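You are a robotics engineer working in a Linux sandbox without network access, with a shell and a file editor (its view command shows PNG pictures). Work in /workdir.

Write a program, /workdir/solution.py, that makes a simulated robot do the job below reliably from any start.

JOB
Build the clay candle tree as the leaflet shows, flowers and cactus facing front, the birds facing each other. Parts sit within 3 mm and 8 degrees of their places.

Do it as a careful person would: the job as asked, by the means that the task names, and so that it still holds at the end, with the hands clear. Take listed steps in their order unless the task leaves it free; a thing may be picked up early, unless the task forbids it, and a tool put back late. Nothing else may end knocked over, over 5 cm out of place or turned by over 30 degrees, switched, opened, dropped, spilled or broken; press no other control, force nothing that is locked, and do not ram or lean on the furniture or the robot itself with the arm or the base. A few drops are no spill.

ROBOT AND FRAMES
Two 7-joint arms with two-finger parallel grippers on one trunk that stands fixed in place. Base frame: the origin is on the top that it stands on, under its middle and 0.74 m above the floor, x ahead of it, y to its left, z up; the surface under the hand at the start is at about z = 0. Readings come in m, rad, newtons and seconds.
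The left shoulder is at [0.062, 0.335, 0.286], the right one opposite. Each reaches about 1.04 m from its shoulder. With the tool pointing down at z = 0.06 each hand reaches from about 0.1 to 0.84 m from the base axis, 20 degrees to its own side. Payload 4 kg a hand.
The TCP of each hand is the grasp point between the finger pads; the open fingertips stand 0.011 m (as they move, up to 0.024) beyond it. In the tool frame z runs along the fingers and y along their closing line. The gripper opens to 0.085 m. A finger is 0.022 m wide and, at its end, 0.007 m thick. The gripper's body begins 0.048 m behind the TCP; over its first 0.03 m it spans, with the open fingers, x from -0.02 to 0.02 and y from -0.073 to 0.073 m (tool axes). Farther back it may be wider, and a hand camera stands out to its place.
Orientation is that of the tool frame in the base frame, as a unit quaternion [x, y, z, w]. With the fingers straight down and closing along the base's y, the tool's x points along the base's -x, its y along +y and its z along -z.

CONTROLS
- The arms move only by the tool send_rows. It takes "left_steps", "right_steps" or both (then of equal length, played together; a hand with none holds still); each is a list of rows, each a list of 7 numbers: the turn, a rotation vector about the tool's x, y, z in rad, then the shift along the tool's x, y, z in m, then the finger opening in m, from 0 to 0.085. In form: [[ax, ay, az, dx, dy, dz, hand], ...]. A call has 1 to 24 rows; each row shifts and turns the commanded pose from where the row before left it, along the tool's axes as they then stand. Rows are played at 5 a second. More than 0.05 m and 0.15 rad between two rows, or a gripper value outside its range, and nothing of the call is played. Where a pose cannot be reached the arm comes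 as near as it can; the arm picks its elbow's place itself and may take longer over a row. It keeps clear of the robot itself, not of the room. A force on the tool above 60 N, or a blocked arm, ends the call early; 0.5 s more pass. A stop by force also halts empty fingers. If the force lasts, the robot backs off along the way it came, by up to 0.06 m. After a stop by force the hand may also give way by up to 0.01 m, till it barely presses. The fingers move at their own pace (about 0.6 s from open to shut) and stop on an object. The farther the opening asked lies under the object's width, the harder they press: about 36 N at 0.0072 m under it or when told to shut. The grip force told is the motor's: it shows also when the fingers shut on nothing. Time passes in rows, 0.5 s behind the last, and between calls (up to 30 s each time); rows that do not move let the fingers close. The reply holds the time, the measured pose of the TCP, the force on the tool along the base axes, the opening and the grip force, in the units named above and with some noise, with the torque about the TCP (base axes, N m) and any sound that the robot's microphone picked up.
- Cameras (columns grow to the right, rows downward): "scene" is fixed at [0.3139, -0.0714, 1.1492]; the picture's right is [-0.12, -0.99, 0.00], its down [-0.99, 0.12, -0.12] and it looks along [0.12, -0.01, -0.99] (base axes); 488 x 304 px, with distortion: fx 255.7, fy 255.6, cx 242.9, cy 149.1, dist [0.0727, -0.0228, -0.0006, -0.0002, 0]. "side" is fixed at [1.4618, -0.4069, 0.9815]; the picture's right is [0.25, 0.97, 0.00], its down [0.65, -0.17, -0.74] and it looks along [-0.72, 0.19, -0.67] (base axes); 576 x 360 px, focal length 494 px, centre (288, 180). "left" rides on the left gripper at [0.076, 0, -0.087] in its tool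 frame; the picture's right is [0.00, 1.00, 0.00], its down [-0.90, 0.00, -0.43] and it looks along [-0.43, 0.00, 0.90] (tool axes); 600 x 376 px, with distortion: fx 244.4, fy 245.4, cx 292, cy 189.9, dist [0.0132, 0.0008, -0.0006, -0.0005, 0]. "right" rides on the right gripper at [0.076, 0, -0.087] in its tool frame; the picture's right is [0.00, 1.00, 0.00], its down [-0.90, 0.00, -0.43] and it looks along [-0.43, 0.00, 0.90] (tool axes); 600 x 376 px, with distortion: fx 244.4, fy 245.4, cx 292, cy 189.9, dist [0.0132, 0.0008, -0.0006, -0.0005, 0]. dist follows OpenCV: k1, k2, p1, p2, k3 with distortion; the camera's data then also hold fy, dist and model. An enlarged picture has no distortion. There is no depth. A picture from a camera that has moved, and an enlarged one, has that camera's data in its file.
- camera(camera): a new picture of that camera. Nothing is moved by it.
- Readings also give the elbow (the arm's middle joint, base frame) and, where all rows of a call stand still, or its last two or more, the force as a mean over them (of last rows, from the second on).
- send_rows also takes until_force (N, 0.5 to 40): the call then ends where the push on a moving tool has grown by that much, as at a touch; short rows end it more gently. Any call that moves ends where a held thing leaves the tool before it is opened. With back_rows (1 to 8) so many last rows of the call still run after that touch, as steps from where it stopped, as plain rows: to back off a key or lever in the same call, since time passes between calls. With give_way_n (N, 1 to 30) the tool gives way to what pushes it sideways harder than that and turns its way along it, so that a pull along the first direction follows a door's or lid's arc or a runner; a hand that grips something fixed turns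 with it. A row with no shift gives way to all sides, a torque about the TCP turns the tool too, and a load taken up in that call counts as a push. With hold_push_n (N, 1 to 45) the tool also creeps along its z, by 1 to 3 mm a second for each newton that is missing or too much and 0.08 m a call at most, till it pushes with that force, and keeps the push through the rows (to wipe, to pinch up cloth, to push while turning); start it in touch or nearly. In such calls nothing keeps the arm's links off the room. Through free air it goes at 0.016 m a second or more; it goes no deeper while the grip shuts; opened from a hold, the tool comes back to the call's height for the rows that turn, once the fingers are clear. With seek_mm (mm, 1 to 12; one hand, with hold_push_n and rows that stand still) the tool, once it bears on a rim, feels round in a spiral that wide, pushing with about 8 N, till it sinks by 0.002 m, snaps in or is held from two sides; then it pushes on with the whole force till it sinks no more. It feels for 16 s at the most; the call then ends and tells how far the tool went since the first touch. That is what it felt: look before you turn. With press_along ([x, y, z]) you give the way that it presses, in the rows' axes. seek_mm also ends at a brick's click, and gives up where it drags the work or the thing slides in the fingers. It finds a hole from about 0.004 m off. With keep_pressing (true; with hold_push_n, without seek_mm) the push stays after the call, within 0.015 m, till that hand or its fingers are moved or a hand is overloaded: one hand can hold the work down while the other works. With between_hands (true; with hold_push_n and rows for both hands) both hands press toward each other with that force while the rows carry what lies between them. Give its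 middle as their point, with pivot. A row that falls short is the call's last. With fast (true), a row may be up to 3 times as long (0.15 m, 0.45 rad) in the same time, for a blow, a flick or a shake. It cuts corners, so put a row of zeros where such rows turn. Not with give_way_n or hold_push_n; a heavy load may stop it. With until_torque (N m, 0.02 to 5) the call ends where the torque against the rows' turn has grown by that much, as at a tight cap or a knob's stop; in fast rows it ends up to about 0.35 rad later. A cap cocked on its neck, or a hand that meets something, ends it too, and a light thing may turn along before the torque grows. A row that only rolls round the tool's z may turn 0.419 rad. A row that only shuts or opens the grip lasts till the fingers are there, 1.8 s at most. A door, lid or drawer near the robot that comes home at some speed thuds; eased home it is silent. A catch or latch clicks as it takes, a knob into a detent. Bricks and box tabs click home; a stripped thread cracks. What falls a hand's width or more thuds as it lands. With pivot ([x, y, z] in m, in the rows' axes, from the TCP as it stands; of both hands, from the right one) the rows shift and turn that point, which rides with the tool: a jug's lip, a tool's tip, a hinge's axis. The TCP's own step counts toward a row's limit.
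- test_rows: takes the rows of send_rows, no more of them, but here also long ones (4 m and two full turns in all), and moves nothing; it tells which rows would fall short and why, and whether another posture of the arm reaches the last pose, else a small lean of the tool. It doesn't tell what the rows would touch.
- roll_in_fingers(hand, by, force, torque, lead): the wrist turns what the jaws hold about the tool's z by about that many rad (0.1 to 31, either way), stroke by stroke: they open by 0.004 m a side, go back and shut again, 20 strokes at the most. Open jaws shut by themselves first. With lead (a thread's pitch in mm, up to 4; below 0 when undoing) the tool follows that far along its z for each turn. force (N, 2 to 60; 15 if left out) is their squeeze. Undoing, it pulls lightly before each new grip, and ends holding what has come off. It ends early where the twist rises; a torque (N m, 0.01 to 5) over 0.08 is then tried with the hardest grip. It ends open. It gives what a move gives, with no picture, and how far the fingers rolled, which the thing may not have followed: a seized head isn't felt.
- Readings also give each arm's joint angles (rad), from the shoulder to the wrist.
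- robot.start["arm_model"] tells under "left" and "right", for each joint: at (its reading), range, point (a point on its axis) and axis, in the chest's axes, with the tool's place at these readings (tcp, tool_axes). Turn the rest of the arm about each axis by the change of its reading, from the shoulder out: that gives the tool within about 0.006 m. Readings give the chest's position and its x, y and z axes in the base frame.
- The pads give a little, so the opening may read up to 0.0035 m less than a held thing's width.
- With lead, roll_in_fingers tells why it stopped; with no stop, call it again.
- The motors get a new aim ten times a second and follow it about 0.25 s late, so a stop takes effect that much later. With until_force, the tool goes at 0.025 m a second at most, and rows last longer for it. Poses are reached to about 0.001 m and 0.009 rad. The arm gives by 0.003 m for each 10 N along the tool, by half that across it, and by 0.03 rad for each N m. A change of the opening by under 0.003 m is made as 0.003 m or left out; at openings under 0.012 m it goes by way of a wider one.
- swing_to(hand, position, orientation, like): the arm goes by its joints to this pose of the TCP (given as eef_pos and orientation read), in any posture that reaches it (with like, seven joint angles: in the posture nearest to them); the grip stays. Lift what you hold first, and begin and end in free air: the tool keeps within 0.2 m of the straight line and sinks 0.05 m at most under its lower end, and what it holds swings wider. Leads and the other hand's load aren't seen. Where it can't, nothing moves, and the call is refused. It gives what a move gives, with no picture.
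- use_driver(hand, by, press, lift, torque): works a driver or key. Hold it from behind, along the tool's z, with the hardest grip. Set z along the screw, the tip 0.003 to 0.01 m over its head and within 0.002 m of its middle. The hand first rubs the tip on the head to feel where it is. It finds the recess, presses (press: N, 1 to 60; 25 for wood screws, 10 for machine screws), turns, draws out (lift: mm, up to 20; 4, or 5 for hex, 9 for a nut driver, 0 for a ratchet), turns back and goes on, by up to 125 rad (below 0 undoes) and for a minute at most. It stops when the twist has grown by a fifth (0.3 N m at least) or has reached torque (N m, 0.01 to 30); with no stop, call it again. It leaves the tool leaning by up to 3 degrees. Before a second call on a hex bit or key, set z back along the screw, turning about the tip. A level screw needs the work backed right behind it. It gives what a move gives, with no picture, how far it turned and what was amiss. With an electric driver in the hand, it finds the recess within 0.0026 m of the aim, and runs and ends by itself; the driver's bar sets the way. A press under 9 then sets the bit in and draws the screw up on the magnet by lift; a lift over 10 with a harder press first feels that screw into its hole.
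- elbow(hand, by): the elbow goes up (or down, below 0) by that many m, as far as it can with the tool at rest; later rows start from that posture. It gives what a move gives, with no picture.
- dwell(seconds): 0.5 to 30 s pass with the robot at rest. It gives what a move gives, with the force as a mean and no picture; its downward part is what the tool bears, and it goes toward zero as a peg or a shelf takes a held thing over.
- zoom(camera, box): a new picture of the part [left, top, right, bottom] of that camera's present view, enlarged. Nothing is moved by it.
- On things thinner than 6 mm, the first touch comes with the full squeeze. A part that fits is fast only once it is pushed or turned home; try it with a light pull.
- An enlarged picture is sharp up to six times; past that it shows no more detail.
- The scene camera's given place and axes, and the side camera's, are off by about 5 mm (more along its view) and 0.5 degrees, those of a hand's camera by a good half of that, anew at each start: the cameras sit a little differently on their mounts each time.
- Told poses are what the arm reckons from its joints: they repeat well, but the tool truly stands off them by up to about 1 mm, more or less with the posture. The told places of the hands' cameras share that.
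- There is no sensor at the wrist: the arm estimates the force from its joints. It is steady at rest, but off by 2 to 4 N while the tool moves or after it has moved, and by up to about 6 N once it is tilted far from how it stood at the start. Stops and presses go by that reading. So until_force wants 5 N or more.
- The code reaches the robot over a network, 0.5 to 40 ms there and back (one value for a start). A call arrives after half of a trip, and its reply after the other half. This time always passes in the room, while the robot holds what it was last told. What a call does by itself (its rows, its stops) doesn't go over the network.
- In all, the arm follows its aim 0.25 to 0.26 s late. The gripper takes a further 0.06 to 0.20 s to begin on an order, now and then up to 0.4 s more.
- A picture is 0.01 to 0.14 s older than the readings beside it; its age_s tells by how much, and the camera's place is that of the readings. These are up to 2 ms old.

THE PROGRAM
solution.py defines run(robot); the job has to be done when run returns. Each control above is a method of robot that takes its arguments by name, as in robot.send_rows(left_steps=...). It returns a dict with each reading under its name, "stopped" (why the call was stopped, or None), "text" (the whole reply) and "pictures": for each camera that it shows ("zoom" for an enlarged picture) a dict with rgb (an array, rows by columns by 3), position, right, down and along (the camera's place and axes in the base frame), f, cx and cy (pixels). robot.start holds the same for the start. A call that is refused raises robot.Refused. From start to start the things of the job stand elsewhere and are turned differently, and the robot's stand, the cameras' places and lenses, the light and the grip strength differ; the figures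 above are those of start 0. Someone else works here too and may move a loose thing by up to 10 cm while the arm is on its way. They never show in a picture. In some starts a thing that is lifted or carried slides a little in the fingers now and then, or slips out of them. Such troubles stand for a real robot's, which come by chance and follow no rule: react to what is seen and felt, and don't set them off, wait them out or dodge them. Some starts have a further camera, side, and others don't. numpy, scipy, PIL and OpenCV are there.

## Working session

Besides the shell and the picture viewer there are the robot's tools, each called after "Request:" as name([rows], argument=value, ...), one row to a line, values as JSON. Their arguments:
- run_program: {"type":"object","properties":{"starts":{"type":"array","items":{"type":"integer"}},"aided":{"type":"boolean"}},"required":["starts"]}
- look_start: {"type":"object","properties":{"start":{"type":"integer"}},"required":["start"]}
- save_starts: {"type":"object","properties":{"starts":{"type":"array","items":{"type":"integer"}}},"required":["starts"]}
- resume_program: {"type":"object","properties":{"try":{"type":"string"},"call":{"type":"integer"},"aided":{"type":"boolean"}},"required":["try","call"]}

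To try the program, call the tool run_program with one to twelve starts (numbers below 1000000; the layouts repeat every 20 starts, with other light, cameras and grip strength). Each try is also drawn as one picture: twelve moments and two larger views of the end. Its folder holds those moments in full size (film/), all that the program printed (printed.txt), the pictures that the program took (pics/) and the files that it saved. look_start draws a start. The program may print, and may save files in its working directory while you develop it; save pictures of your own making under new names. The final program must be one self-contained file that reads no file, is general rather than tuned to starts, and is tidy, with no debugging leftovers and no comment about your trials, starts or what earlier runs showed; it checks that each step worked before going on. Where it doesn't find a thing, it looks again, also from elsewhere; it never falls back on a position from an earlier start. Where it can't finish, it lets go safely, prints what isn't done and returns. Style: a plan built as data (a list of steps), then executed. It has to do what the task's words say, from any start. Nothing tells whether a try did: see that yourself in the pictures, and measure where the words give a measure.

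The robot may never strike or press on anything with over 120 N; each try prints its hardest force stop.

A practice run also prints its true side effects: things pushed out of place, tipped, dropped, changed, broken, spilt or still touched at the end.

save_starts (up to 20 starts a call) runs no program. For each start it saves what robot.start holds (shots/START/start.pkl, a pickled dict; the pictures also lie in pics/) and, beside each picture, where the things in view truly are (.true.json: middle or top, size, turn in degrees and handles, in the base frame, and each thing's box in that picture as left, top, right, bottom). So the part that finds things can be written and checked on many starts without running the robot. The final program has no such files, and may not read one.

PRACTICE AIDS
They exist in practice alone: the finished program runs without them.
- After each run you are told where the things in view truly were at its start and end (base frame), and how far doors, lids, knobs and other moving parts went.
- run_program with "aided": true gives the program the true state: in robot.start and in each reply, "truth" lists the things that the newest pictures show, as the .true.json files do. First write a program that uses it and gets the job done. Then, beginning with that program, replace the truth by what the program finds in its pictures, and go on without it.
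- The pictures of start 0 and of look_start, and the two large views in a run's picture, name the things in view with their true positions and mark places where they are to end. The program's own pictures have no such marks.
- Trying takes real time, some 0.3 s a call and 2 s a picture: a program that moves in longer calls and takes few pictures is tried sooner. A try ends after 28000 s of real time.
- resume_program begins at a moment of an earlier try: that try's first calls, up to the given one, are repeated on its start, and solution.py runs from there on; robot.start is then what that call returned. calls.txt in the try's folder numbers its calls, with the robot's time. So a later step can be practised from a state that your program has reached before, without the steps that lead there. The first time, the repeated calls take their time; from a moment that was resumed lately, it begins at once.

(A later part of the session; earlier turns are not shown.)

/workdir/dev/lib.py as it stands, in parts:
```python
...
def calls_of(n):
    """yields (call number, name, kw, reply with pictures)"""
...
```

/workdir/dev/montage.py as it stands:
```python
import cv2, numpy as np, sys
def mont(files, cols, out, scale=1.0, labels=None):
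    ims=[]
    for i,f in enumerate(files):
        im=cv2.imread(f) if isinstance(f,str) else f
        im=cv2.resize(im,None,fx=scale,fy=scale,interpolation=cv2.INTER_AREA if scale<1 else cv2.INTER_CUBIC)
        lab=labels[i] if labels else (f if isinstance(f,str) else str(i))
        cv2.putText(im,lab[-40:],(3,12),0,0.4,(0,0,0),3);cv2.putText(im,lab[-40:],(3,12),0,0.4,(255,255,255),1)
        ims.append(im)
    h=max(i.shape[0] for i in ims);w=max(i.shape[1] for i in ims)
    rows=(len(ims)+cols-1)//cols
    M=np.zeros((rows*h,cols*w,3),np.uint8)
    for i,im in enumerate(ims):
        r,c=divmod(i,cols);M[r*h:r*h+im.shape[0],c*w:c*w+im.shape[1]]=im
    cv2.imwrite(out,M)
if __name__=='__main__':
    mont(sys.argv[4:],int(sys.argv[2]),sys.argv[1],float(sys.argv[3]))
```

Request:
run_program(starts=[20,25,29,38,32,21,22,26,28,30,33,39], aided=true)

```text
start 20: the program ran to its end; ended at 717 s after 511 calls; force stops 0; side effects: none; picture: runs/014_start20/film.png
truly, at the start (base frame, m): clay tree foot middle [0.457, -0.233, 0.103], turned -11.0 degrees; long bough middle [0.514, -0.045, 0.028], turned 138.0 degrees; tall bead middle [0.282, -0.127, 0.021], turned -33.0 degrees; short bough middle [0.725, -0.265, 0.025], turned -6.0 degrees; short bead middle [0.201, 0.195, 0.011], turned 56.0 degrees; clay cactus middle [0.273, 0.12, 0.029], turned -148.0 degrees; clay pineapple middle [0.337, 0.039, 0.027], turned 133.0 degrees; clay pineapple middle [0.164, 0.296, 0.027], turned 115.0 degrees; yellow clay flower middle [0.637, -0.336, 0.025], turned 141.0 degrees; yellow clay flower middle [0.245, -0.061, 0.025], turned -73.0 degrees; pink clay flower middle [0.553, -0.349, 0.025], turned 130.0 degrees; pink clay flower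 middle [0.385, -0.019, 0.025], turned 121.0 degrees; clay bird middle [0.688, -0.373, 0.023], turned 147.0 degrees; clay bird middle [0.181, 0.049, 0.023], turned 90.0 degrees; candle cup middle [0.596, -0.436, 0.018], turned -108.0 degrees; candle cup middle [0.336, -0.068, 0.018], turned 116.0 degrees
truly, at the end (base frame, m): clay tree foot middle [0.457, -0.233, 0.103], turned -11.0 degrees; long bough middle [0.456, -0.233, 0.104], turned 169.0 degrees; tall bead middle [0.457, -0.233, 0.123], turned -10.0 degrees; short bough middle [0.457, -0.233, 0.169], turned -11.0 degrees; short bead middle [0.457, -0.233, 0.181], turned -11.0 degrees; clay cactus middle [0.446, -0.293, 0.052], turned 170.0 degrees; clay pineapple middle [0.406, -0.267, 0.05], turned 137.0 degrees; clay pineapple middle [0.491, -0.283, 0.05], turned 105.0 degrees; yellow clay flower middle [0.511, -0.243, 0.122], turned 169.0 degrees; yellow clay flower middle [0.402, -0.222, 0.122], turned -11.0 degrees; pink clay flower middle [0.556, -0.252, 0.128], turned 170.0 degrees; pink clay flower middle [0.356, -0.214, 0.128], turned 170.0 degrees; clay bird middle [0.53, -0.247, 0.203], turned 169.0 degrees; clay bird middle [0.383, -0.219, 0.203], turned -11.0 degrees; candle cup middle [0.307, -0.204, 0.138], turned -89.0 degrees; candle cup middle [0.457, -0.233, 0.21], turned 90.0 degrees

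start 25: the program ran to its end; ended at 844 s after 541 calls; force stops 0; side effects: none; picture: runs/014_start25/film.png
truly, at the start (base frame, m): clay tree foot middle [0.185, -0.13, 0.103], turned 173.0 degrees; long bough middle [0.407, 0.073, 0.028], turned -31.0 degrees; tall bead middle [0.409, -0.279, 0.021], turned -69.0 degrees; short bough middle [0.674, -0.231, 0.025], turned -44.0 degrees; short bead middle [0.097, -0.002, 0.011], turned 124.0 degrees; clay cactus middle [0.226, 0.212, 0.029], turned 135.0 degrees; clay pineapple middle [-0.016, 0.25, 0.027], turned 113.0 degrees; clay pineapple middle [0.223, 0.301, 0.027], turned -110.0 degrees; yellow clay flower middle [0.499, -0.187, 0.025], turned 135.0 degrees; yellow clay flower middle [0.11, 0.088, 0.025], turned 135.0 degrees; pink clay flower middle [0.442, -0.244, 0.025], turned 135.0 degrees; pink clay flower middle [0.166, 0.145, 0.025], turned 135.0 degrees; clay bird middle [0.55, -0.26, 0.023], turned 1.0 degrees; clay bird middle [0.114, 0.197, 0.023], turned 135.0 degrees; candle cup middle [0.678, -0.347, 0.018], turned -80.0 degrees; candle cup middle [0.267, 0.253, 0.018], turned -94.0 degrees
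truly, at the end (base frame, m): clay tree foot middle [0.185, -0.13, 0.103], turned 173.0 degrees; long bough middle [0.185, -0.13, 0.104], turned -6.0 degrees; tall bead middle [0.185, -0.13, 0.123], turned -9.0 degrees; short bough middle [0.185, -0.13, 0.169], turned -7.0 degrees; short bead middle [0.185, -0.13, 0.181], turned 83.0 degrees; clay cactus middle [0.192, -0.07, 0.052], turned 171.0 degrees; clay pineapple middle [0.148, -0.082, 0.05], turned -14.0 degrees; clay pineapple middle [0.233, -0.092, 0.05], turned -148.0 degrees; yellow clay flower middle [0.241, -0.136, 0.122], turned 173.0 degrees; yellow clay flower middle [0.13, -0.123, 0.122], turned -6.0 degrees; pink clay flower middle [0.286, -0.141, 0.128], turned 169.0 degrees; pink clay flower middle [0.084, -0.118, 0.128], turned 173.0 degrees; clay bird middle [0.26, -0.139, 0.203], turned 173.0 degrees; clay bird middle [0.111, -0.121, 0.203], turned -7.0 degrees; candle cup middle [0.336, -0.147, 0.138], turned 3.0 degrees; candle cup middle [0.035, -0.113, 0.138], turned -71.0 degrees

start 29: the program ran to its end; ended at 722 s after 515 calls; force stops 0; side effects: none; picture: runs/014_start29/film.png
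truly, at the start (base frame, m): clay tree foot middle [0.396, -0.221, 0.103], turned 51.0 degrees; long bough middle [0.455, -0.091, 0.028], turned 134.0 degrees; tall bead middle [0.312, -0.421, 0.021], turned -28.0 degrees; short bough middle [0.731, -0.4, 0.025], turned 137.0 degrees; short bead middle [0.546, -0.095, 0.011], turned -18.0 degrees; clay cactus middle [0.281, -0.054, 0.029], turned 14.0 degrees; clay pineapple middle [0.199, 0.147, 0.027], turned -5.0 degrees; clay pineapple middle [0.071, -0.111, 0.027], turned 135.0 degrees; yellow clay flower middle [0.53, -0.329, 0.025], turned -167.0 degrees; yellow clay flower middle [0.159, -0.109, 0.025], turned 130.0 degrees; pink clay flower middle [0.529, -0.42, 0.025], turned 149.0 degrees; pink clay flower middle [0.22, 0.013, 0.025], turned -176.0 degrees; clay bird middle [0.627, -0.408, 0.023], turned 161.0 degrees; clay bird middle [0.126, 0.018, 0.023], turned 120.0 degrees; candle cup middle [0.659, -0.259, 0.018], turned 177.0 degrees; candle cup middle [0.265, -0.158, 0.018], turned 22.0 degrees
truly, at the end (base frame, m): clay tree foot middle [0.396, -0.221, 0.103], turned 51.0 degrees; long bough middle [0.397, -0.22, 0.104], turned 51.0 degrees; tall bead middle [0.397, -0.22, 0.123], turned 51.0 degrees; short bough middle [0.396, -0.22, 0.169], turned 52.0 degrees; short bead middle [0.396, -0.22, 0.181], turned -39.0 degrees; clay cactus middle [0.443, -0.259, 0.052], turned 52.0 degrees; clay pineapple middle [0.457, -0.214, 0.05], turned -45.0 degrees; clay pineapple middle [0.402, -0.281, 0.05], turned 93.0 degrees; yellow clay flower middle [0.361, -0.264, 0.122], turned -129.0 degrees; yellow clay flower middle [0.432, -0.176, 0.122], turned -128.0 degrees; pink clay flower middle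 [0.333, -0.3, 0.128], turned -129.0 degrees; pink clay flower middle [0.46, -0.141, 0.128], turned -129.0 degrees; clay bird middle [0.443, -0.161, 0.203], turned -128.0 degrees; clay bird middle [0.35, -0.279, 0.203], turned 51.0 degrees; candle cup middle [0.302, -0.339, 0.138], turned 154.0 degrees; candle cup middle [0.396, -0.221, 0.21], turned 72.0 degrees

start 38: the program ran to its end; ended at 827 s after 551 calls; force stops 0; side effects: none; picture: runs/014_start38/film.png
truly, at the start (base frame, m): clay tree foot middle [0.246, -0.258, 0.103], turned -83.0 degrees; long bough middle [0.43, -0.255, 0.028], turned 90.0 degrees; tall bead middle [0.242, -0.397, 0.021], turned -50.0 degrees; short bough middle [0.281, -0.77, 0.025], turned 86.0 degrees; short bead middle [0.352, -0.419, 0.011], turned 135.0 degrees; clay cactus middle [0.379, -0.016, 0.029], turned 98.0 degrees; clay pineapple middle [0.415, 0.097, 0.027], turned -100.0 degrees; clay pineapple middle [0.245, 0.038, 0.027], turned 85.0 degrees; yellow clay flower middle [0.315, -0.487, 0.025], turned 97.0 degrees; yellow clay flower middle [0.149, 0.032, 0.025], turned 81.0 degrees; pink clay flower middle [0.164, -0.385, 0.025], turned 86.0 degrees; pink clay flower middle [0.301, -0.083, 0.025], turned 107.0 degrees; clay bird middle [0.332, -0.54, 0.023], turned 9.0 degrees; clay bird middle [0.329, 0.079, 0.023], turned 63.0 degrees; candle cup middle [0.147, -0.454, 0.018], turned -158.0 degrees; candle cup middle [0.165, -0.063, 0.018], turned -141.0 degrees
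truly, at the end (base frame, m): clay tree foot middle [0.246, -0.258, 0.103], turned -83.0 degrees; long bough middle [0.246, -0.259, 0.104], turned 96.0 degrees; tall bead middle [0.246, -0.259, 0.123], turned 98.0 degrees; short bough middle [0.246, -0.258, 0.169], turned 96.0 degrees; short bead middle [0.246, -0.258, 0.181], turned -173.0 degrees; clay cactus middle [0.186, -0.266, 0.052], turned 96.0 degrees; clay pineapple middle [0.208, -0.307, 0.05], turned 133.0 degrees; clay pineapple middle [0.198, -0.221, 0.05], turned 62.0 degrees; yellow clay flower middle [0.24, -0.203, 0.122], turned 97.0 degrees; yellow clay flower middle [0.253, -0.314, 0.122], turned -81.0 degrees; pink clay flower middle [0.257, -0.36, 0.128], turned 96.0 degrees; pink clay flower middle [0.235, -0.157, 0.128], turned 96.0 degrees; clay bird middle [0.254, -0.333, 0.203], turned 97.0 degrees; clay bird middle [0.237, -0.183, 0.203], turned -84.0 degrees; candle cup middle [0.263, -0.409, 0.138], turned -149.0 degrees; candle cup middle [0.246, -0.258, 0.21], turned -134.0 degrees

start 32: the program ran to its end; ended at 415 s after 280 calls; force stops 0; side effects: none; picture: runs/014_start32/film.png
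truly, at the start (base frame, m): clay tree foot middle [0.261, -0.289, 0.103], turned 156.0 degrees; long bough middle [-0.052, -0.38, 0.028], turned -96.0 degrees; tall bead middle [0.264, -0.018, 0.021], turned -160.0 degrees; short bough middle [-0.016, 0.184, 0.025], turned -108.0 degrees; short bead middle [0.022, -0.617, 0.011], turned -112.0 degrees; clay cactus middle [0.017, -0.506, 0.029], turned -70.0 degrees; clay pineapple middle [-0.003, -0.699, 0.027], turned 62.0 degrees; clay pineapple middle [0.281, -0.551, 0.027], turned -159.0 degrees; yellow clay flower middle [0.022, -0.144, 0.025], turned 141.0 degrees; yellow clay flower middle [0.208, -0.502, 0.025], turned -123.0 degrees; pink clay flower middle [0.136, -0.027, 0.025], turned -117.0 degrees; pink clay flower middle [0.094, -0.407, 0.025], turned -143.0 degrees; clay bird middle [0.121, 0.086, 0.023], turned -89.0 degrees; clay bird middle [0.184, -0.565, 0.023], turned 91.0 degrees; candle cup middle [0.247, 0.198, 0.018], turned -153.0 degrees; candle cup middle [0.044, -0.231, 0.018], turned 164.0 degrees
truly, at the end (base frame, m): clay tree foot middle [0.261, -0.289, 0.103], turned 156.0 degrees; long bough middle [0.261, -0.289, 0.104], turned -24.0 degrees; tall bead middle [0.264, -0.018, 0.021], turned -160.0 degrees; short bough middle [-0.016, 0.184, 0.025], turned -108.0 degrees; short bead middle [0.022, -0.617, 0.011], turned -112.0 degrees; clay cactus middle [0.286, -0.234, 0.052], turned -25.0 degrees; clay pineapple middle [0.239, -0.232, 0.05], turned -170.0 degrees; clay pineapple middle [0.318, -0.268, 0.05], turned -171.0 degrees; yellow clay flower middle [0.209, -0.267, 0.122], turned 156.0 degrees; yellow clay flower middle [0.312, -0.312, 0.122], turned -24.0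 degrees; pink clay flower middle [0.354, -0.331, 0.128], turned 156.0 degrees; pink clay flower middle [0.094, -0.407, 0.025], turned -143.0 degrees; clay bird middle [0.121, 0.086, 0.023], turned -89.0 degrees; clay bird middle [0.184, -0.565, 0.023], turned 91.0 degrees; candle cup middle [0.247, 0.198, 0.018], turned -153.0 degrees; candle cup middle [0.044, -0.231, 0.018], turned 164.0 degrees

start 21: the program ran to its end; ended at 628 s after 486 calls; force stops 0; side effects: none; picture: runs/014_start21/film.png
truly, at the start (base frame, m): clay tree foot middle [0.355, -0.216, 0.103], turned 118.0 degrees; long bough middle [0.476, -0.009, 0.028], turned 139.0 degrees; tall bead middle [0.468, -0.426, 0.021], turned 76.0 degrees; short bough middle [0.662, -0.224, 0.025], turned 126.0 degrees; short bead middle [0.146, -0.166, 0.011], turned 161.0 degrees; clay cactus middle [0.314, 0.124, 0.029], turned 81.0 degrees; clay pineapple middle [0.292, 0.028, 0.027], turned -127.0 degrees; clay pineapple middle [0.212, 0.229, 0.027], turned 153.0 degrees; yellow clay flower middle [0.578, -0.295, 0.025], turned 141.0 degrees; yellow clay flower middle [0.16, -0.008, 0.025], turned -73.0 degrees; pink clay flower middle [0.508, -0.301, 0.025], turned 165.0 degrees; pink clay flower middle [0.24, -0.058, 0.025], turned 163.0 degrees; clay bird middle [0.631, -0.334, 0.023], turned 142.0 degrees; clay bird middle [0.135, 0.061, 0.023], turned 107.0 degrees; candle cup middle [0.43, -0.077, 0.018], turned 42.0 degrees; candle cup middle [0.311, -0.029, 0.018], turned 54.0 degrees
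truly, at the end (base frame, m): clay tree foot middle [0.355, -0.216, 0.103], turned 118.0 degrees; long bough middle [0.355, -0.216, 0.104], turned 118.0 degrees; tall bead middle [0.355, -0.216, 0.123], turned 116.0 degrees; short bough middle [0.355, -0.216, 0.169], turned 118.0 degrees; short bead middle [0.355, -0.216, 0.181], turned -151.0 degrees; clay cactus middle [0.409, -0.187, 0.052], turned -63.0 degrees; clay pineapple middle [0.413, -0.233, 0.05], turned -174.0 degrees; clay pineapple middle [0.373, -0.158, 0.05], turned 155.0 degrees; yellow clay flower middle [0.382, -0.266, 0.122], turned 118.0 degrees; yellow clay flower middle [0.329, -0.167, 0.122], turned -62.0 degrees; pink clay flower middle [0.403, -0.306, 0.128], turned 118.0 degrees; pink clay flower middle [0.307, -0.126, 0.128], turned 118.0 degrees; clay bird middle [0.391, -0.283, 0.203], turned 119.0 degrees; clay bird middle [0.319, -0.15, 0.203], turned -60.0 degrees; candle cup middle [0.355, -0.216, 0.21], turned 26.0 degrees; candle cup middle [0.284, -0.083, 0.138], turned 36.0 degrees

start 22: the program ran to its end; ended at 694 s after 496 calls; force stops 0; side effects: none; picture: runs/014_start22/film.png
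truly, at the start (base frame, m): clay tree foot middle [0.299, -0.157, 0.103], turned -83.0 degrees; long bough middle [0.459, -0.088, 0.028], turned 138.0 degrees; tall bead middle [0.498, -0.242, 0.021], turned -145.0 degrees; short bough middle [0.749, -0.297, 0.025], turned 177.0 degrees; short bead middle [0.151, 0.277, 0.011], turned -14.0 degrees; clay cactus middle [0.328, 0.07, 0.029], turned 107.0 degrees; clay pineapple middle [0.115, 0.046, 0.027], turned -18.0 degrees; clay pineapple middle [0.023, 0.1, 0.027], turned -146.0 degrees; yellow clay flower middle [0.587, -0.238, 0.025], turned 135.0 degrees; yellow clay flower middle [0.08, -0.035, 0.025], turned 166.0 degrees; pink clay flower middle [0.416, -0.268, 0.025], turned 166.0 degrees; pink clay flower middle [0.287, 0.045, 0.025], turned 142.0 degrees; clay bird middle [0.591, -0.324, 0.023], turned 118.0 degrees; clay bird middle [0.196, 0.142, 0.023], turned 129.0 degrees; candle cup middle [0.386, -0.356, 0.018], turned -63.0 degrees; candle cup middle [0.113, -0.235, 0.018], turned -180.0 degrees
truly, at the end (base frame, m): clay tree foot middle [0.299, -0.157, 0.103], turned -83.0 degrees; long bough middle [0.3, -0.157, 0.104], turned 97.0 degrees; tall bead middle [0.299, -0.157, 0.123], turned -83.0 degrees; short bough middle [0.299, -0.157, 0.169], turned -83.0 degrees; short bead middle [0.299, -0.157, 0.181], turned -83.0 degrees; clay cactus middle [0.239, -0.165, 0.052], turned 96.0 degrees; clay pineapple middle [0.251, -0.119, 0.05], turned -26.0 degrees; clay pineapple middle [0.262, -0.205, 0.05], turned -156.0 degrees; yellow clay flower middle [0.293, -0.101, 0.122], turned -84.0 degrees; yellow clay flower middle [0.307, -0.213, 0.122], turned 98.0 degrees; pink clay flower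 middle [0.312, -0.258, 0.128], turned 98.0 degrees; pink clay flower middle [0.287, -0.056, 0.128], turned 97.0 degrees; clay bird middle [0.308, -0.232, 0.203], turned 97.0 degrees; clay bird middle [0.29, -0.083, 0.203], turned -83.0 degrees; candle cup middle [0.318, -0.308, 0.138], turned -41.0 degrees; candle cup middle [0.299, -0.157, 0.21], turned -143.0 degrees

start 26: the program ran to its end; ended at 836 s after 514 calls; force stops 0; side effects: none; picture: runs/014_start26/film.png
truly, at the start (base frame, m): clay tree foot middle [0.3, -0.102, 0.103], turned 39.0 degrees; long bough middle [0.49, 0.018, 0.028], turned 131.0 degrees; tall bead middle [0.393, -0.267, 0.021], turned -64.0 degrees; short bough middle [0.727, -0.302, 0.025], turned 131.0 degrees; short bead middle [0.054, 0.216, 0.011], turned 179.0 degrees; clay cactus middle [0.131, 0.114, 0.029], turned 168.0 degrees; clay pineapple middle [0.222, 0.272, 0.027], turned 18.0 degrees; clay pineapple middle [0.121, 0.269, 0.027], turned 152.0 degrees; yellow clay flower middle [0.622, -0.24, 0.025], turned 139.0 degrees; yellow clay flower middle [0.095, -0.07, 0.025], turned 47.0 degrees; pink clay flower middle [0.583, -0.195, 0.025], turned 123.0 degrees; pink clay flower middle [0.19, -0.005, 0.025], turned 118.0 degrees; clay bird middle [0.551, -0.4, 0.023], turned 157.0 degrees; clay bird middle [0.088, 0.053, 0.023], turned 170.0 degrees; candle cup middle [0.457, -0.193, 0.018], turned -29.0 degrees; candle cup middle [0.236, 0.186, 0.018], turned 160.0 degrees
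truly, at the end (base frame, m): clay tree foot middle [0.3, -0.102, 0.103], turned 39.0 degrees; long bough middle [0.3, -0.102, 0.104], turned 40.0 degrees; tall bead middle [0.301, -0.102, 0.123], turned -50.0 degrees; short bough middle [0.3, -0.102, 0.169], turned -141.0 degrees; short bead middle [0.3, -0.102, 0.181], turned 129.0 degrees; clay cactus middle [0.339, -0.149, 0.052], turned 40.0 degrees; clay pineapple middle [0.294, -0.163, 0.05], turned -93.0 degrees; clay pineapple middle [0.361, -0.108, 0.05], turned -168.0 degrees; yellow clay flower middle [0.344, -0.066, 0.122], turned -140.0 degrees; yellow clay flower middle [0.257, -0.138, 0.122], turned 39.0 degrees; pink clay flower middle [0.379, -0.037, 0.128], turned -140.0 degrees; pink clay flower middle [0.222, -0.167, 0.128], turned 39.0 degrees; clay bird middle [0.359, -0.055, 0.203], turned -141.0 degrees; clay bird middle [0.242, -0.149, 0.203], turned 38.0 degrees; candle cup middle [0.3, -0.102, 0.21], turned -5.0 degrees; candle cup middle [0.184, -0.199, 0.138], turned 140.0 degrees

start 28: the program ran to its end; ended at 665 s after 487 calls; force stops 0; side effects: none; picture: runs/014_start28/film.png
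truly, at the start (base frame, m): clay tree foot middle [0.34, -0.11, 0.103], turned 52.0 degrees; long bough middle [0.529, -0.045, 0.028], turned 135.0 degrees; tall bead middle [0.561, -0.437, 0.021], turned -83.0 degrees; short bough middle [0.705, -0.246, 0.025], turned -27.0 degrees; short bead middle [0.192, -0.063, 0.011], turned -43.0 degrees; clay cactus middle [0.359, 0.109, 0.029], turned 136.0 degrees; clay pineapple middle [0.308, 0.141, 0.027], turned -164.0 degrees; clay pineapple middle [0.09, -0.035, 0.027], turned 36.0 degrees; yellow clay flower middle [0.559, -0.154, 0.025], turned 42.0 degrees; yellow clay flower middle [0.204, 0.03, 0.025], turned 169.0 degrees; pink clay flower middle [0.521, -0.219, 0.025], turned 138.0 degrees; pink clay flower middle [0.238, -0.029, 0.025], turned 160.0 degrees; clay bird middle [0.552, -0.293, 0.023], turned 143.0 degrees; clay bird middle [0.151, 0.084, 0.023], turned 140.0 degrees; candle cup middle [0.417, -0.278, 0.018], turned 98.0 degrees; candle cup middle [-0.042, 0.103, 0.018], turned 136.0 degrees
truly, at the end (base frame, m): clay tree foot middle [0.34, -0.11, 0.103], turned 52.0 degrees; long bough middle [0.339, -0.11, 0.104], turned 52.0 degrees; tall bead middle [0.34, -0.11, 0.123], turned -38.0 degrees; short bough middle [0.339, -0.109, 0.169], turned 52.0 degrees; short bead middle [0.34, -0.11, 0.181], turned -37.0 degrees; clay cactus middle [0.388, -0.147, 0.052], turned 56.0 degrees; clay pineapple middle [0.4, -0.102, 0.05], turned -148.0 degrees; clay pineapple middle [0.347, -0.17, 0.05], turned 59.0 degrees; yellow clay flower middle [0.305, -0.154, 0.122], turned 52.0 degrees; yellow clay flower middle [0.373, -0.065, 0.122], turned -127.0 degrees; pink clay flower middle [0.277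, -0.19, 0.128], turned -128.0 degrees; pink clay flower middle [0.401, -0.029, 0.128], turned -128.0 degrees; clay bird middle [0.294, -0.169, 0.203], turned 53.0 degrees; clay bird middle [0.385, -0.05, 0.203], turned -127.0 degrees; candle cup middle [0.431, 0.011, 0.138], turned 150.0 degrees; candle cup middle [0.247, -0.23, 0.138], turned 54.0 degrees

start 30: the program ran to its end; ended at 691 s after 491 calls; force stops 0; side effects: none; picture: runs/014_start30/film.png
truly, at the start (base frame, m): clay tree foot middle [0.342, 0.133, 0.103], turned 139.0 degrees; long bough middle [0.507, 0.026, 0.028], turned 41.0 degrees; tall bead middle [-0.01, -0.106, 0.021], turned -152.0 degrees; short bough middle [0.249, -0.213, 0.025], turned 28.0 degrees; short bead middle [0.238, 0.013, 0.011], turned 161.0 degrees; clay cactus middle [0.463, 0.197, 0.029], turned 51.0 degrees; clay pineapple middle [0.444, 0.282, 0.027], turned -49.0 degrees; clay pineapple middle [0.585, 0.563, 0.027], turned -135.0 degrees; yellow clay flower middle [0.312, -0.094, 0.025], turned 74.0 degrees; yellow clay flower middle [0.596, 0.295, 0.025], turned 137.0 degrees; pink clay flower middle [0.296, -0.032, 0.025], turned 60.0 degrees; pink clay flower middle [0.523, 0.183, 0.025], turned 62.0 degrees; clay bird middle [0.173, -0.154, 0.023], turned 65.0 degrees; clay bird middle [0.671, 0.252, 0.023], turned 70.0 degrees; candle cup middle [0.108, -0.24, 0.018], turned -131.0 degrees; candle cup middle [0.733, 0.326, 0.018], turned -5.0 degrees
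truly, at the end (base frame, m): clay tree foot middle [0.342, 0.133, 0.103], turned 139.0 degrees; long bough middle [0.341, 0.133, 0.104], turned 139.0 degrees; tall bead middle [0.342, 0.134, 0.123], turned -132.0 degrees; short bough middle [0.342, 0.133, 0.169], turned 139.0 degrees; short bead middle [0.342, 0.134, 0.181], turned -131.0 degrees; clay cactus middle [0.382, 0.18, 0.052], turned -41.0 degrees; clay pineapple middle [0.403, 0.137, 0.05], turned -71.0 degrees; clay pineapple middle [0.338, 0.194, 0.05], turned 173.0 degrees; yellow clay flower middle [0.299, 0.171, 0.122], turned 139.0 degrees; yellow clay flower middle [0.383, 0.096, 0.122], turned 139.0 degrees; pink clay flower middle [0.265, 0.2, 0.128], turned 139.0 degrees; pink clay flower middle [0.418, 0.067, 0.128], turned 139.0 degrees; clay bird middle [0.285, 0.183, 0.203], turned -41.0 degrees; clay bird middle [0.398, 0.084, 0.203], turned 139.0 degrees; candle cup middle [0.227, 0.233, 0.138], turned -97.0 degrees; candle cup middle [0.455, 0.033, 0.138], turned -44.0 degrees

start 33: the program ran to its end; ended at 701 s after 499 calls; force stops 0; side effects: none; picture: runs/014_start33/film.png
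truly, at the start (base frame, m): clay tree foot middle [0.285, -0.171, 0.103], turned -45.0 degrees; long bough middle [0.515, -0.029, 0.028], turned 136.0 degrees; tall bead middle [0.37, -0.052, 0.021], turned 59.0 degrees; short bough middle [0.789, -0.432, 0.025], turned 2.0 degrees; short bead middle [0.524, -0.157, 0.011], turned 87.0 degrees; clay cactus middle [0.243, 0.158, 0.029], turned -106.0 degrees; clay pineapple middle [0.108, -0.031, 0.027], turned 27.0 degrees; clay pineapple middle [0.283, 0.015, 0.027], turned -43.0 degrees; yellow clay flower middle [0.616, -0.226, 0.025], turned 125.0 degrees; yellow clay flower middle [0.205, 0.039, 0.025], turned 157.0 degrees; pink clay flower middle [0.567, -0.242, 0.025], turned 122.0 degrees; pink clay flower middle [0.192, -0.038, 0.025], turned 114.0 degrees; clay bird middle [0.47, -0.344, 0.023], turned 152.0 degrees; clay bird middle [0.159, 0.096, 0.023], turned 134.0 degrees; candle cup middle [0.567, -0.471, 0.018], turned -60.0 degrees; candle cup middle [0.43, -0.238, 0.018], turned -37.0 degrees
truly, at the end (base frame, m): clay tree foot middle [0.285, -0.171, 0.103], turned -45.0 degrees; long bough middle [0.285, -0.17, 0.104], turned 134.0 degrees; tall bead middle [0.285, -0.171, 0.123], turned 46.0 degrees; short bough middle [0.285, -0.171, 0.169], turned 135.0 degrees; short bead middle [0.285, -0.171, 0.181], turned 135.0 degrees; clay cactus middle [0.242, -0.214, 0.052], turned 133.0 degrees; clay pineapple middle [0.224, -0.17, 0.05], turned -33.0 degrees; clay pineapple middle [0.284, -0.231, 0.05], turned -6.0 degrees; yellow clay flower middle [0.245, -0.13, 0.122], turned 134.0 degrees; yellow clay flower middle [0.325, -0.21, 0.122], turned 134.0 degrees; pink clay flower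 middle [0.357, -0.243, 0.128], turned 134.0 degrees; pink clay flower middle [0.214, -0.098, 0.128], turned 134.0 degrees; clay bird middle [0.338, -0.224, 0.203], turned 134.0 degrees; clay bird middle [0.232, -0.117, 0.203], turned -45.0 degrees; candle cup middle [0.179, -0.062, 0.138], turned 30.0 degrees; candle cup middle [0.285, -0.171, 0.21], turned -22.0 degrees

start 39: the program ran to its end; ended at 1016 s after 669 calls; force stops 0; side effects: none; picture: runs/014_start39/film.png
truly, at the start (base frame, m): clay tree foot middle [0.222, -0.132, 0.103], turned -129.0 degrees; long bough middle [0.441, 0.049, 0.028], turned 136.0 degrees; tall bead middle [0.368, -0.25, 0.021], turned 8.0 degrees; short bough middle [0.641, -0.197, 0.025], turned 177.0 degrees; short bead middle [0.34, 0.005, 0.011], turned -8.0 degrees; clay cactus middle [0.256, 0.163, 0.029], turned 131.0 degrees; clay pineapple middle [0.128, 0.241, 0.027], turned -23.0 degrees; clay pineapple middle [0.061, 0.088, 0.027], turned 35.0 degrees; yellow clay flower middle [0.521, -0.11, 0.025], turned 171.0 degrees; yellow clay flower middle [0.086, -0.058, 0.025], turned -167.0 degrees; pink clay flower middle [0.41, -0.127, 0.025], turned 125.0 degrees; pink clay flower middle [0.29, 0.193, 0.025], turned 117.0 degrees; clay bird middle [0.52, -0.28, 0.023], turned 130.0 degrees; clay bird middle [0.111, 0.19, 0.023], turned -55.0 degrees; candle cup middle [0.601, -0.338, 0.018], turned -135.0 degrees; candle cup middle [0.149, 0.024, 0.018], turned -167.0 degrees
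truly, at the end (base frame, m): clay tree foot middle [0.222, -0.132, 0.103], turned -129.0 degrees; long bough middle [0.222, -0.133, 0.104], turned 50.0 degrees; tall bead middle [0.222, -0.132, 0.123], turned -40.0 degrees; short bough middle [0.222, -0.132, 0.169], turned -130.0 degrees; short bead middle [0.222, -0.133, 0.181], turned -40.0 degrees; clay cactus middle [0.175, -0.093, 0.052], turned 51.0 degrees; clay pineapple middle [0.162, -0.138, 0.05], turned 86.0 degrees; clay pineapple middle [0.217, -0.072, 0.05], turned 11.0 degrees; yellow clay flower middle [0.186, -0.175, 0.122], turned 50.0 degrees; yellow clay flower middle [0.258, -0.09, 0.122], turned -127.0 degrees; pink clay flower middle [0.288, -0.054, 0.128], turned 50.0 degrees; pink clay flower middle [0.157, -0.211, 0.128], turned -130.0 degrees; clay bird middle [0.27, -0.075, 0.203], turned -130.0 degrees; clay bird middle [0.173, -0.19, 0.203], turned 50.0 degrees; candle cup middle [0.043, -0.153, 0.018], turned 59.0 degrees; candle cup middle [0.222, -0.132, 0.21], turned 168.0 degrees
```

```bash
cd /workdir; python3 dev/sum.py 14 | cut -c1-900; for d in runs/014_start*; do echo -n "$(basename $d): "; grep -v '^ *$' $d/printed.txt | tail -1 | cut -c1-100; done
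```

```text
== 20: placed 19; 511  717.2 END cpu 156 | 448:the tree is not where it was (left candle) | 452:N put_down candle 0 | 508:N review 19
== 21: placed 19; 486  628.5 END cpu 126 | 483:N review 19
== 22: placed 19; 496  693.6 END cpu 147 | 43:N make_room cactus[326,65]0.60 | 48:N miss short_bead[358,80]0.45 | 48:the short bead is not where it was (cactus) | 289:E short bead [151,277,11] -> [122,195,11] yaw -14.0 -15.0 tilt 0 | 290:N miss short_bead[152,276]0.44 | 290:the short bead is not where it was (short bead) | 492:N review 19
== 25: placed 19; 541  843.9 END cpu 279 | 120:E long bough [407,73,28] -> [348,11,28] yaw -31.0 -32.0 tilt 0 | 123:N miss long_bough[404,73]0.60 | 123:the long bough is not where it was (long bough) | 217:N make_room pink_flower[441,-244]0.60 | 227:N put_down tall bead 0 | touch(tall bead) | 483:there is no free way (left candle) | 483:N put_down candle 0 | 538:N review 19
== 26: placed 19; 513  836.0 END cpu 316 | 74:there is no free way (left pineapple) | 99:there is no free way (right pineapple) | 101:R swing_to it found no way there; nothing moved | 465:N miss candle[45,114]0.37 | 465:the candle is not where it was (left candle) | 510:N review 19
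== 28: placed 19; 487  665.0 END cpu 128 | touch(long bough) | 257:E short bough [705,-246,25] -> [675,-201,25] yaw -27.0 -25.0 tilt 0 | 480:N review 19
== 29: placed 19; 515  722.2 END cpu 141 | 341:N put_down bird 1 | 510:N review 19
== 30: placed 19; 491  691.5 END cpu 163 | 483:N review 19
== 32: placed 7; 271  414.9 END cpu 77 | 53:R swing_to it found no way there; nothing moved x3 | 229:the fingers did not get hold of the pink flower (right pink flower) | 230:R swing_to it found no way there; nothing moved | 238:the hand cannot get there (right pink flower) | 238:R swing_to it found no way there; nothing moved | 244:the hand cannot get there (right pink flower) | 244:R swing_to it found no way there; nothing moved | 250:the hand cannot get there (right pink flower) | 250:R swing_to it found no way there; nothing moved | 256:the hand cannot get there (right pink flower) | 256:R swing_to it found no way there; nothing moved | 262:the hand cannot get there (right pink flower) | 262:R swing_to it found no way there; nothing moved | 270:the fingers did not get hold of the pink flower (right pink flower)
== 33: placed 19; 499  701.1 END cpu 156 | 265:N miss short_bough[596,-180]0.49 | 265:the short bough is not where it was (short bough) | 407:E candle cup [567,-471,18] -> [619,-462,18] yaw -60.0 -59.0 tilt 0 | 408:N miss cup[567,-471]0.60 | 408:the cup is not where it was (right cup) | 495:N review 19
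== 38: placed 19; 549  826.9 END cpu 172 | 53:R swing_to it found no way there; nothing moved | 145:there is no way to take the yellow flower (left yellow flower) | 391:E candle cup [147,-454,18] -> [100,-516,18] yaw -158.0 -156.0 tilt 0 | 394:the fingers did not get hold of the cup (left cup) | 397:N miss cup[147,-455]0.60 | 397:the cup is not where it was (left cup) | 511:N review 19 | 526:R swing_to it found no way there; nothing moved | 531:N adjust left cup | 545:N review 19
== 39: placed 15; 669 1016.5 END cpu 238 | 241:N make_room pink_flower[288,192]0.60 | 246:N miss short_bough[232,194]0.58 | 246:the short bough is not where it was (right pink flower) | 379:N make_room bird[519,-278]0.60 | 388:N put_down candle 0 | 476:the tree is not where it was (right cup) | 481:N put_down cup 0 | 504:the tree is not where it was (right cup) | 510:N put_down cup 0 | 534:the tree is not where it was (right cup) | 540:N put_down cup 0 | 563:the tree is not where it was (right cup) | 568:N put_down cup 0 | 593:the tree is not where it was (right cup) | 599:N put_down cup 0 | 623:the tree is not where it was (right cup) | 630:N put_down cup 0 | 653:the tree is not where it was (right cup) | 658:N put_down cup 0
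014_start20: the candle tree is built
014_start21: the candle tree is built
014_start22: the candle tree is built
014_start25: the candle tree is built
014_start26: the candle tree is built
014_start28: the candle tree is built
014_start29: the candle tree is built
014_start30: the candle tree is built
014_start32: not done: right pink flower, tall bead, short bough, short bead, left bird, right bird, top cup, lef
014_start33: the candle tree is built
014_start38: the candle tree is built
014_start39: not done: right cup, top candle, left candle, right candle
```

```bash
cd /workdir; awk '$1>=468 && $1<=478' runs/014_start39/log.txt | cut -c1-170; awk '$1>=440 && $1<=450' runs/014_start20/log.txt | cut -c1-170; python3 dev/montage.py /tmp/m.png 2 1 runs/014_start39/ov_047[3-6]_foot.jpg runs/014_start20/ov_044[5-8]_foot.jpg; ls runs/014_start39/ov_047[3-6]_foot.jpg runs/014_start20/ov_044[5-8]_foot.jpg
```

```text
 468  693.3   straight r 1.5 err [-0.7,0.4,-0.1] [0.2,0.,-0.2] F [0.,0.6,-1.9] 
 469  696.0   straight r 55.9 err [-0.2,-0.,-0.2] [0.2,0.,-0.2] F [0.9,-2.1,-0.5] {'until_force': 8}
 470  697.2   grip r 0 -> 0.0273 drift [0.,0.,0.1][0.,0.,0.]
 471  697.2   fit cup 1 agree 0.92 moved [-0.1,0.3,0.2][0.,0.,0.] at [601.5,-337.1,0.3] yaw 0.0 lean 0.0
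 472  698.7   straight r 56.3 err [-0.,-0.3,0.3] [0.2,0.,-0.2] F [0.3,-1.3,-1.7] 
 473  705.3   swing r [0.75,-0.06,0.13,2.22,0.03,1.37,0.04] off 0.12 [163.,-265.,244.]
 474  706.5   swing r [0.75,-0.09,0.,2.3,-0.05,1.29,-0.12] off 0.07 [128.,-246.,229.]
 475  706.5   in hand [13.2,0.1,49.2] change [-0.1,-0.1,0.][-0.1,0.1,0.] true [-0.9,0.2,-0.4] tilt 1 foot [1.1,1.,1.] yaw 1.1 tilt 0 alike 0.68
 476  706.5   fit foot 1 agree 0.00 moved [0.,0.,0.][0.,0.,0.] at [220.9,-133.,0.] yaw -130.1 lean 0.0
 476  706.5 SETBACK the tree is not where it was
 477  710.9   swing r [0.38,-0.03,-0.45,1.91,-0.09,1.7,0.01] off 0.09 [142.,-198.,331.]
 478  712.9   swing r [0.2,0.05,0.,1.4,0.,1.7,-0.11] off 0.04 [384.,-264.,435.]
 440  619.1   straight r 84.8 err [-0.6,-0.7,0.3] [0.,0.,0.2] F [-0.1,1.,1.4] {'until_force': 8}
 441  622.2   straight r 61.4 err [-0.5,-0.3,-0.4] [0.,0.,0.2] F [0.4,1.4,0.4] {'until_force': 8}
 442  623.1   grip r 0 -> 0.0182 drift [-0.1,-0.,-0.1][0.,0.,0.]
 443  623.1   fit candle 1 agree 0.93 moved [0.5,-0.5,-0.4][0.,0.,0.] at [80.5,0.6,-0.3] yaw 0.0 lean 0.0
 444  625.1   straight r 62.5 err [0.,-0.4,-0.6] [0.,0.,0.2] F [-0.5,1.5,0.1] 
 445  626.7   straight r 85.6 err [-0.2,-0.2,0.4] [0.1,0.,0.3] F [0.9,-0.4,0.2] 
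 446  629.5   swing r [0.34,0.22,0.,1.75,-0.1,1.51,-0.24] off 0.01 [311.,-207.,284.]
 447  629.5   in hand [15.3,0.2,52.7] change [-0.,0.,-0.1][-0.,0.1,-0.] true - foot [1.8,-0.3,1.1] yaw -0.8 tilt 0 alike 0.75
 448  629.5   fit foot 1 agree 0.00 moved [0.,0.,0.][0.,0.,0.] at [455.2,-232.6,0.] yaw -10.2 lean 0.0
 448  629.5 SETBACK the tree is not where it was
 449  632.1   swing r [0.,0.05,0.,1.4,0.,1.7,-0.24] off 0.04 [390.,-328.,435.]
 450  635.5   swing l [0.64,0.66,0.,0.74,-0.24,1.64,-1.98] off 0.01 [491.,-89.,374.]
runs/014_start20/ov_0448_foot.jpg
runs/014_start39/ov_0476_foot.jpg
```

View /tmp/m.png

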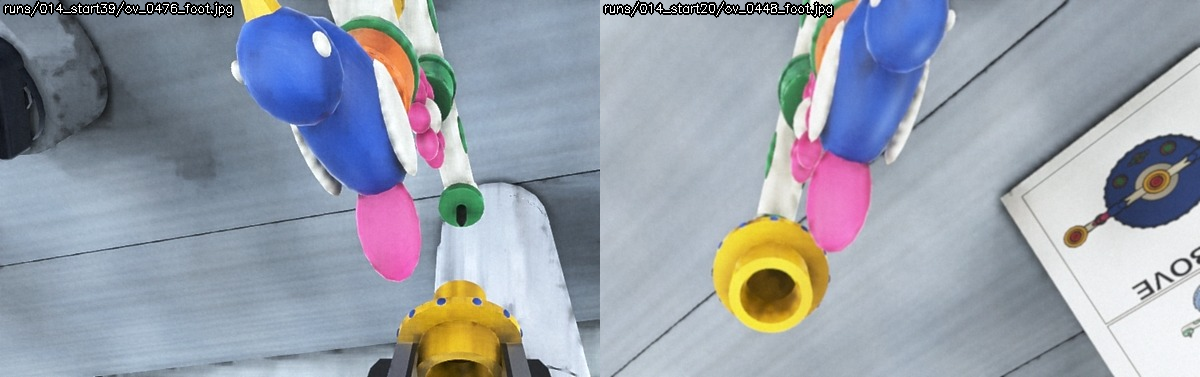

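```bash
cd /workdir; awk '$1>=218 && $1<=240' runs/014_start32/log.txt | cut -c1-190; ./py - <<'EOF'
from lib import *
for c,name,kw,rep in calls_of('14.32'):
    if c in(228,236,238) or isinstance(rep,str) and c<232: print(c,name,{k:(np.round(v,2).tolist() if k!='hand' else v) for k,v in kw.items() if 'steps' not in k and k!='camera' and k!='box'},(rep if isinstance(rep,str) else rep['text'])[:330].replace('\n',' '))
EOF
grep -B3 -A3 REFUSED runs/014_start38/log.txt | cut -c1-150 | head -20
```

```text
 218  332.8   fit pink flower 1 agree 1.00 moved [1.9,0.4,-0.1][0.,-0.,-7.9] at [93.7,-407.7,-0.1] yaw 37.1 lean 0.0
 219  337.3   swing r [-1.99,0.05,0.,1.4,0.,1.7,-0.03] off 0.04 [-72.,-633.,434.]
 219  337.3 REFUSED swing_to it found no way there; nothing moved
 221  345.7   swing r [-1.99,0.7,0.,2.35,-0.23,0.96,-0.03] off 0.01 [85.,-418.,95.]
 221  345.7   grip r 0.033 -> 0.0331 drift [0.,0.,0.][0.,0.,0.]
 223  345.7   fit pink flower 1 agree 1.00 moved [2.7,0.6,-0.3][0.,-0.,0.3] at [93.5,-407.7,-0.3] yaw 37.4 lean 0.1
 223  345.7   grip r 0.033 -> 0.0331 drift [0.,0.,0.][0.,0.,0.]
 224  347.1   straight r 1.3 err [-1.6,-0.7,0.6] [-0.2,-0.,-0.2] F [-2.3,2.7,2.8] 
 225  350.4   straight r 1.8 err [0.3,-0.2,-0.5] [0.1,0.2,0.2] F [-1.9,3.7,2.2] 
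 226  351.1   straight r 68.1 err [0.3,0.2,65.2] [0.1,0.2,0.2] F [-0.8,3.6,3.9] {'until_force': 8}
 227  352.2   grip r 0 -> 0.0 drift [0.1,-0.1,-0.1][-0.1,0.1,-0.1]
 228  353.3   grip r 0.033 -> 0.0329 drift [0.,0.,0.][0.,0.,0.]
 229  354.0   straight r 3.4 err [0.2,-0.3,0.3] [-0.1,0.1,0.1] F [-1.9,3.6,1.2] 
 229  354.0 SETBACK the fingers did not get hold of the pink flower
 229  354.0 STEP right pink flower cpu 66
 230  361.5   swing r [-1.36,0.05,0.,1.4,0.,1.7,-0.89] off 0.07 [129.,-653.,434.]
 230  361.5 REFUSED swing_to it found no way there; nothing moved
 233  376.6   swing r [-1.55,0.78,0.6,2.37,-0.48,1.1,-2.73] off 0.07 [86.,-418.,95.]
 233  376.6   grip r 0.033 -> 0.0329 drift [0.,0.,0.][0.,0.,0.]
 235  376.6   fit pink flower 1 agree 0.97 moved [1.4,0.6,0.1][0.,-0.,-0.3] at [94.3,-406.3,-0.2] yaw 37.1 lean 0.1
 235  376.6   grip r 0.033 -> 0.0329 drift [0.,0.,0.][0.,0.,0.]
 236  378.0   straight r 2.1 err [-0.9,-2.1,0.5] [-0.2,-0.1,0.6] F [-2.5,-0.6,3.2] 
 237  378.8   straight r 2.3 err [-0.9,-2.1,0.5] [-0.2,-0.1,0.6] F [-2.5,-0.6,3.2] 
 238  379.4   straight r 2.3 err [-0.9,-2.1,0.5] [-0.2,-0.1,0.6] F [-2.4,-0.6,3.2] 
 238  379.4 SETBACK the hand cannot get there
 238  379.4 STEP right pink flower cpu 68
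 238  379.4 REFUSED swing_to it found no way there; nothing moved
 239  382.3   swing r [-1.55,0.77,0.6,2.37,-0.48,1.1,-2.72] off 0.07 [86.,-418.,95.]
 239  382.3   grip r 0.033 -> 0.0329 drift [0.,0.,0.][0.,0.,0.]
53 swing_to {'hand': 'right', 'position': [0.33, -0.51, 0.43], 'like': [-0.59, 0.05, 0.0, 1.4, 0.0, 1.7, 0.03], 'orientation': [0.96, -0.28, -0.0, -0.0]} it found no way there; nothing moved
214 swing_to {'hand': 'right', 'position': [0.09, -0.42, 0.1], 'like': [-1.87, 0.7, 0.0, 2.34, -0.2, 0.97, -0.03], 'orientation': [-0.45, 0.78, 0.21, 0.37]} it found no way there; nothing moved
219 swing_to {'hand': 'right', 'position': [0.09, -0.42, 0.1], 'like': [-1.99, 0.7, 0.0, 2.35, -0.23, 0.96, -0.03], 'orientation': [-0.4, 0.81, 0.19, 0.38]} it found no way there; nothing moved
228 send_rows {} t: 353.3 left_eef_pos: [0.3638, 0.1997, 0.435] left_orientation: [0.951, 0.311, -0.004, -0.003] left_contact_force: [-1.3, -0.1, 1.6] left_mean force: [-1.4, -0.17, 1.63] left_ft_torque: [-0.04, -0.36, 0.06] left_grip_width: 0.0329 left_gripper_force: 0.1 left_joint angles: [0.55, 0.047, 0.161, 1.401, -0.007, 1.702, -1.023] left
230 swing_to {'hand': 'right', 'position': [0.09, -0.42, 0.09], 'like': [-1.55, 0.78, 0.6, 2.37, -0.48, 1.1, -2.73], 'orientation': [0.81, 0.4, 0.38, -0.19]} it found no way there; nothing moved
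236 send_rows {} t: 378.0 left_eef_pos: [0.3638, 0.1996, 0.435] left_orientation: [0.951, 0.311, -0.004, -0.003] left_contact_force: [-1.3, -0.1, 1.6] left_ft_torque: [-0.03, -0.34, 0.06] left_grip_width: 0.0329 left_gripper_force: 0.0 left_joint angles: [0.55, 0.047, 0.159, 1.401, -0.007, 1.702, -1.023] left_elbow: [0.0798, 0.3241, 0.7061] righ
238 send_rows {} t: 379.4 left_eef_pos: [0.3638, 0.1996, 0.435] left_orientation: [0.951, 0.311, -0.004, -0.003] left_contact_force: [-1.3, -0.2, 1.5] left_ft_torque: [-0.04, -0.35, 0.05] left_grip_width: 0.0329 left_gripper_force: 0.0 left_joint angles: [0.55, 0.047, 0.159, 1.401, -0.007, 1.702, -1.023] left_elbow: [0.0798, 0.3241, 0.7061] righ
238 swing_to {'hand': 'right', 'position': [0.09, -0.42, 0.09], 'like': [-1.55, 0.77, 0.6, 2.37, -0.48, 1.1, -2.72], 'orientation': [0.81, 0.4, 0.38, -0.19]} it found no way there; nothing moved
  51   83.0   fit cactus 1 agree 0.75 moved [-0.1,-0.4,-0.2][0.,-0.,-0.] at [380.,-16.2,0.] yaw 98.6 lean 0.0
  52   84.9   straight l 81.8 err [0.5,0.1,0.3] [0.,0.1,0.1] F [0.5,-0.9,-1.6] 
  53   86.5   swing r [2.6,-0.3,0.,1.55,0.,1.85,0.54] off 0.10 [-101.,-235.,477.]
  53   86.5 REFUSED swing_to it found no way there; nothing moved
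  55  100.9   swing l [0.75,0.26,-0.04,1.82,-0.84,0.96,-1.22] off 0.11 [247.,-127.,309.]
  56  104.0   swing l [0.91,0.05,0.,1.4,0.,1.7,-1.43] off 0.12 [262.,69.,435.]
  56  104.0   swing l [0.91,0.05,0.,1.4,0.,1.7,-1.43] off 0.12 [262.,69.,435.]
--
 524  776.5   judge right cup 1 [0.1,0.6,-0.4][0.3,-0.3,0.] sway 3.2 true -
 525  780.2   swing r [1.6,-0.3,0.,1.55,0.,1.85,1.55] off 0.04 [53.,-143.,478.]
 526  783.5   swing l [0.39,0.3,0.01,0.95,0.05,1.88,0.61] off 0.05 [462.,183.,478.]
 526  783.5 REFUSED swing_to it found no way there; nothing moved
 528  792.4   swing l [1.35,0.91,0.,0.34,0.09,1.92,1.3] off 0.30 [227.,-269.,337.]
 528  792.4   swing l [1.35,0.91,0.,0.34,0.09,1.92,1.3] off 0.30 [227.,-269.,337.]
 529  792.4   fit foot 1 agree 0.88 moved [-0.4,0.4,0.2][-0.,-0.,0.3] at [246.9,-258.1,0.2] yaw -82.9 lean 0.0
```

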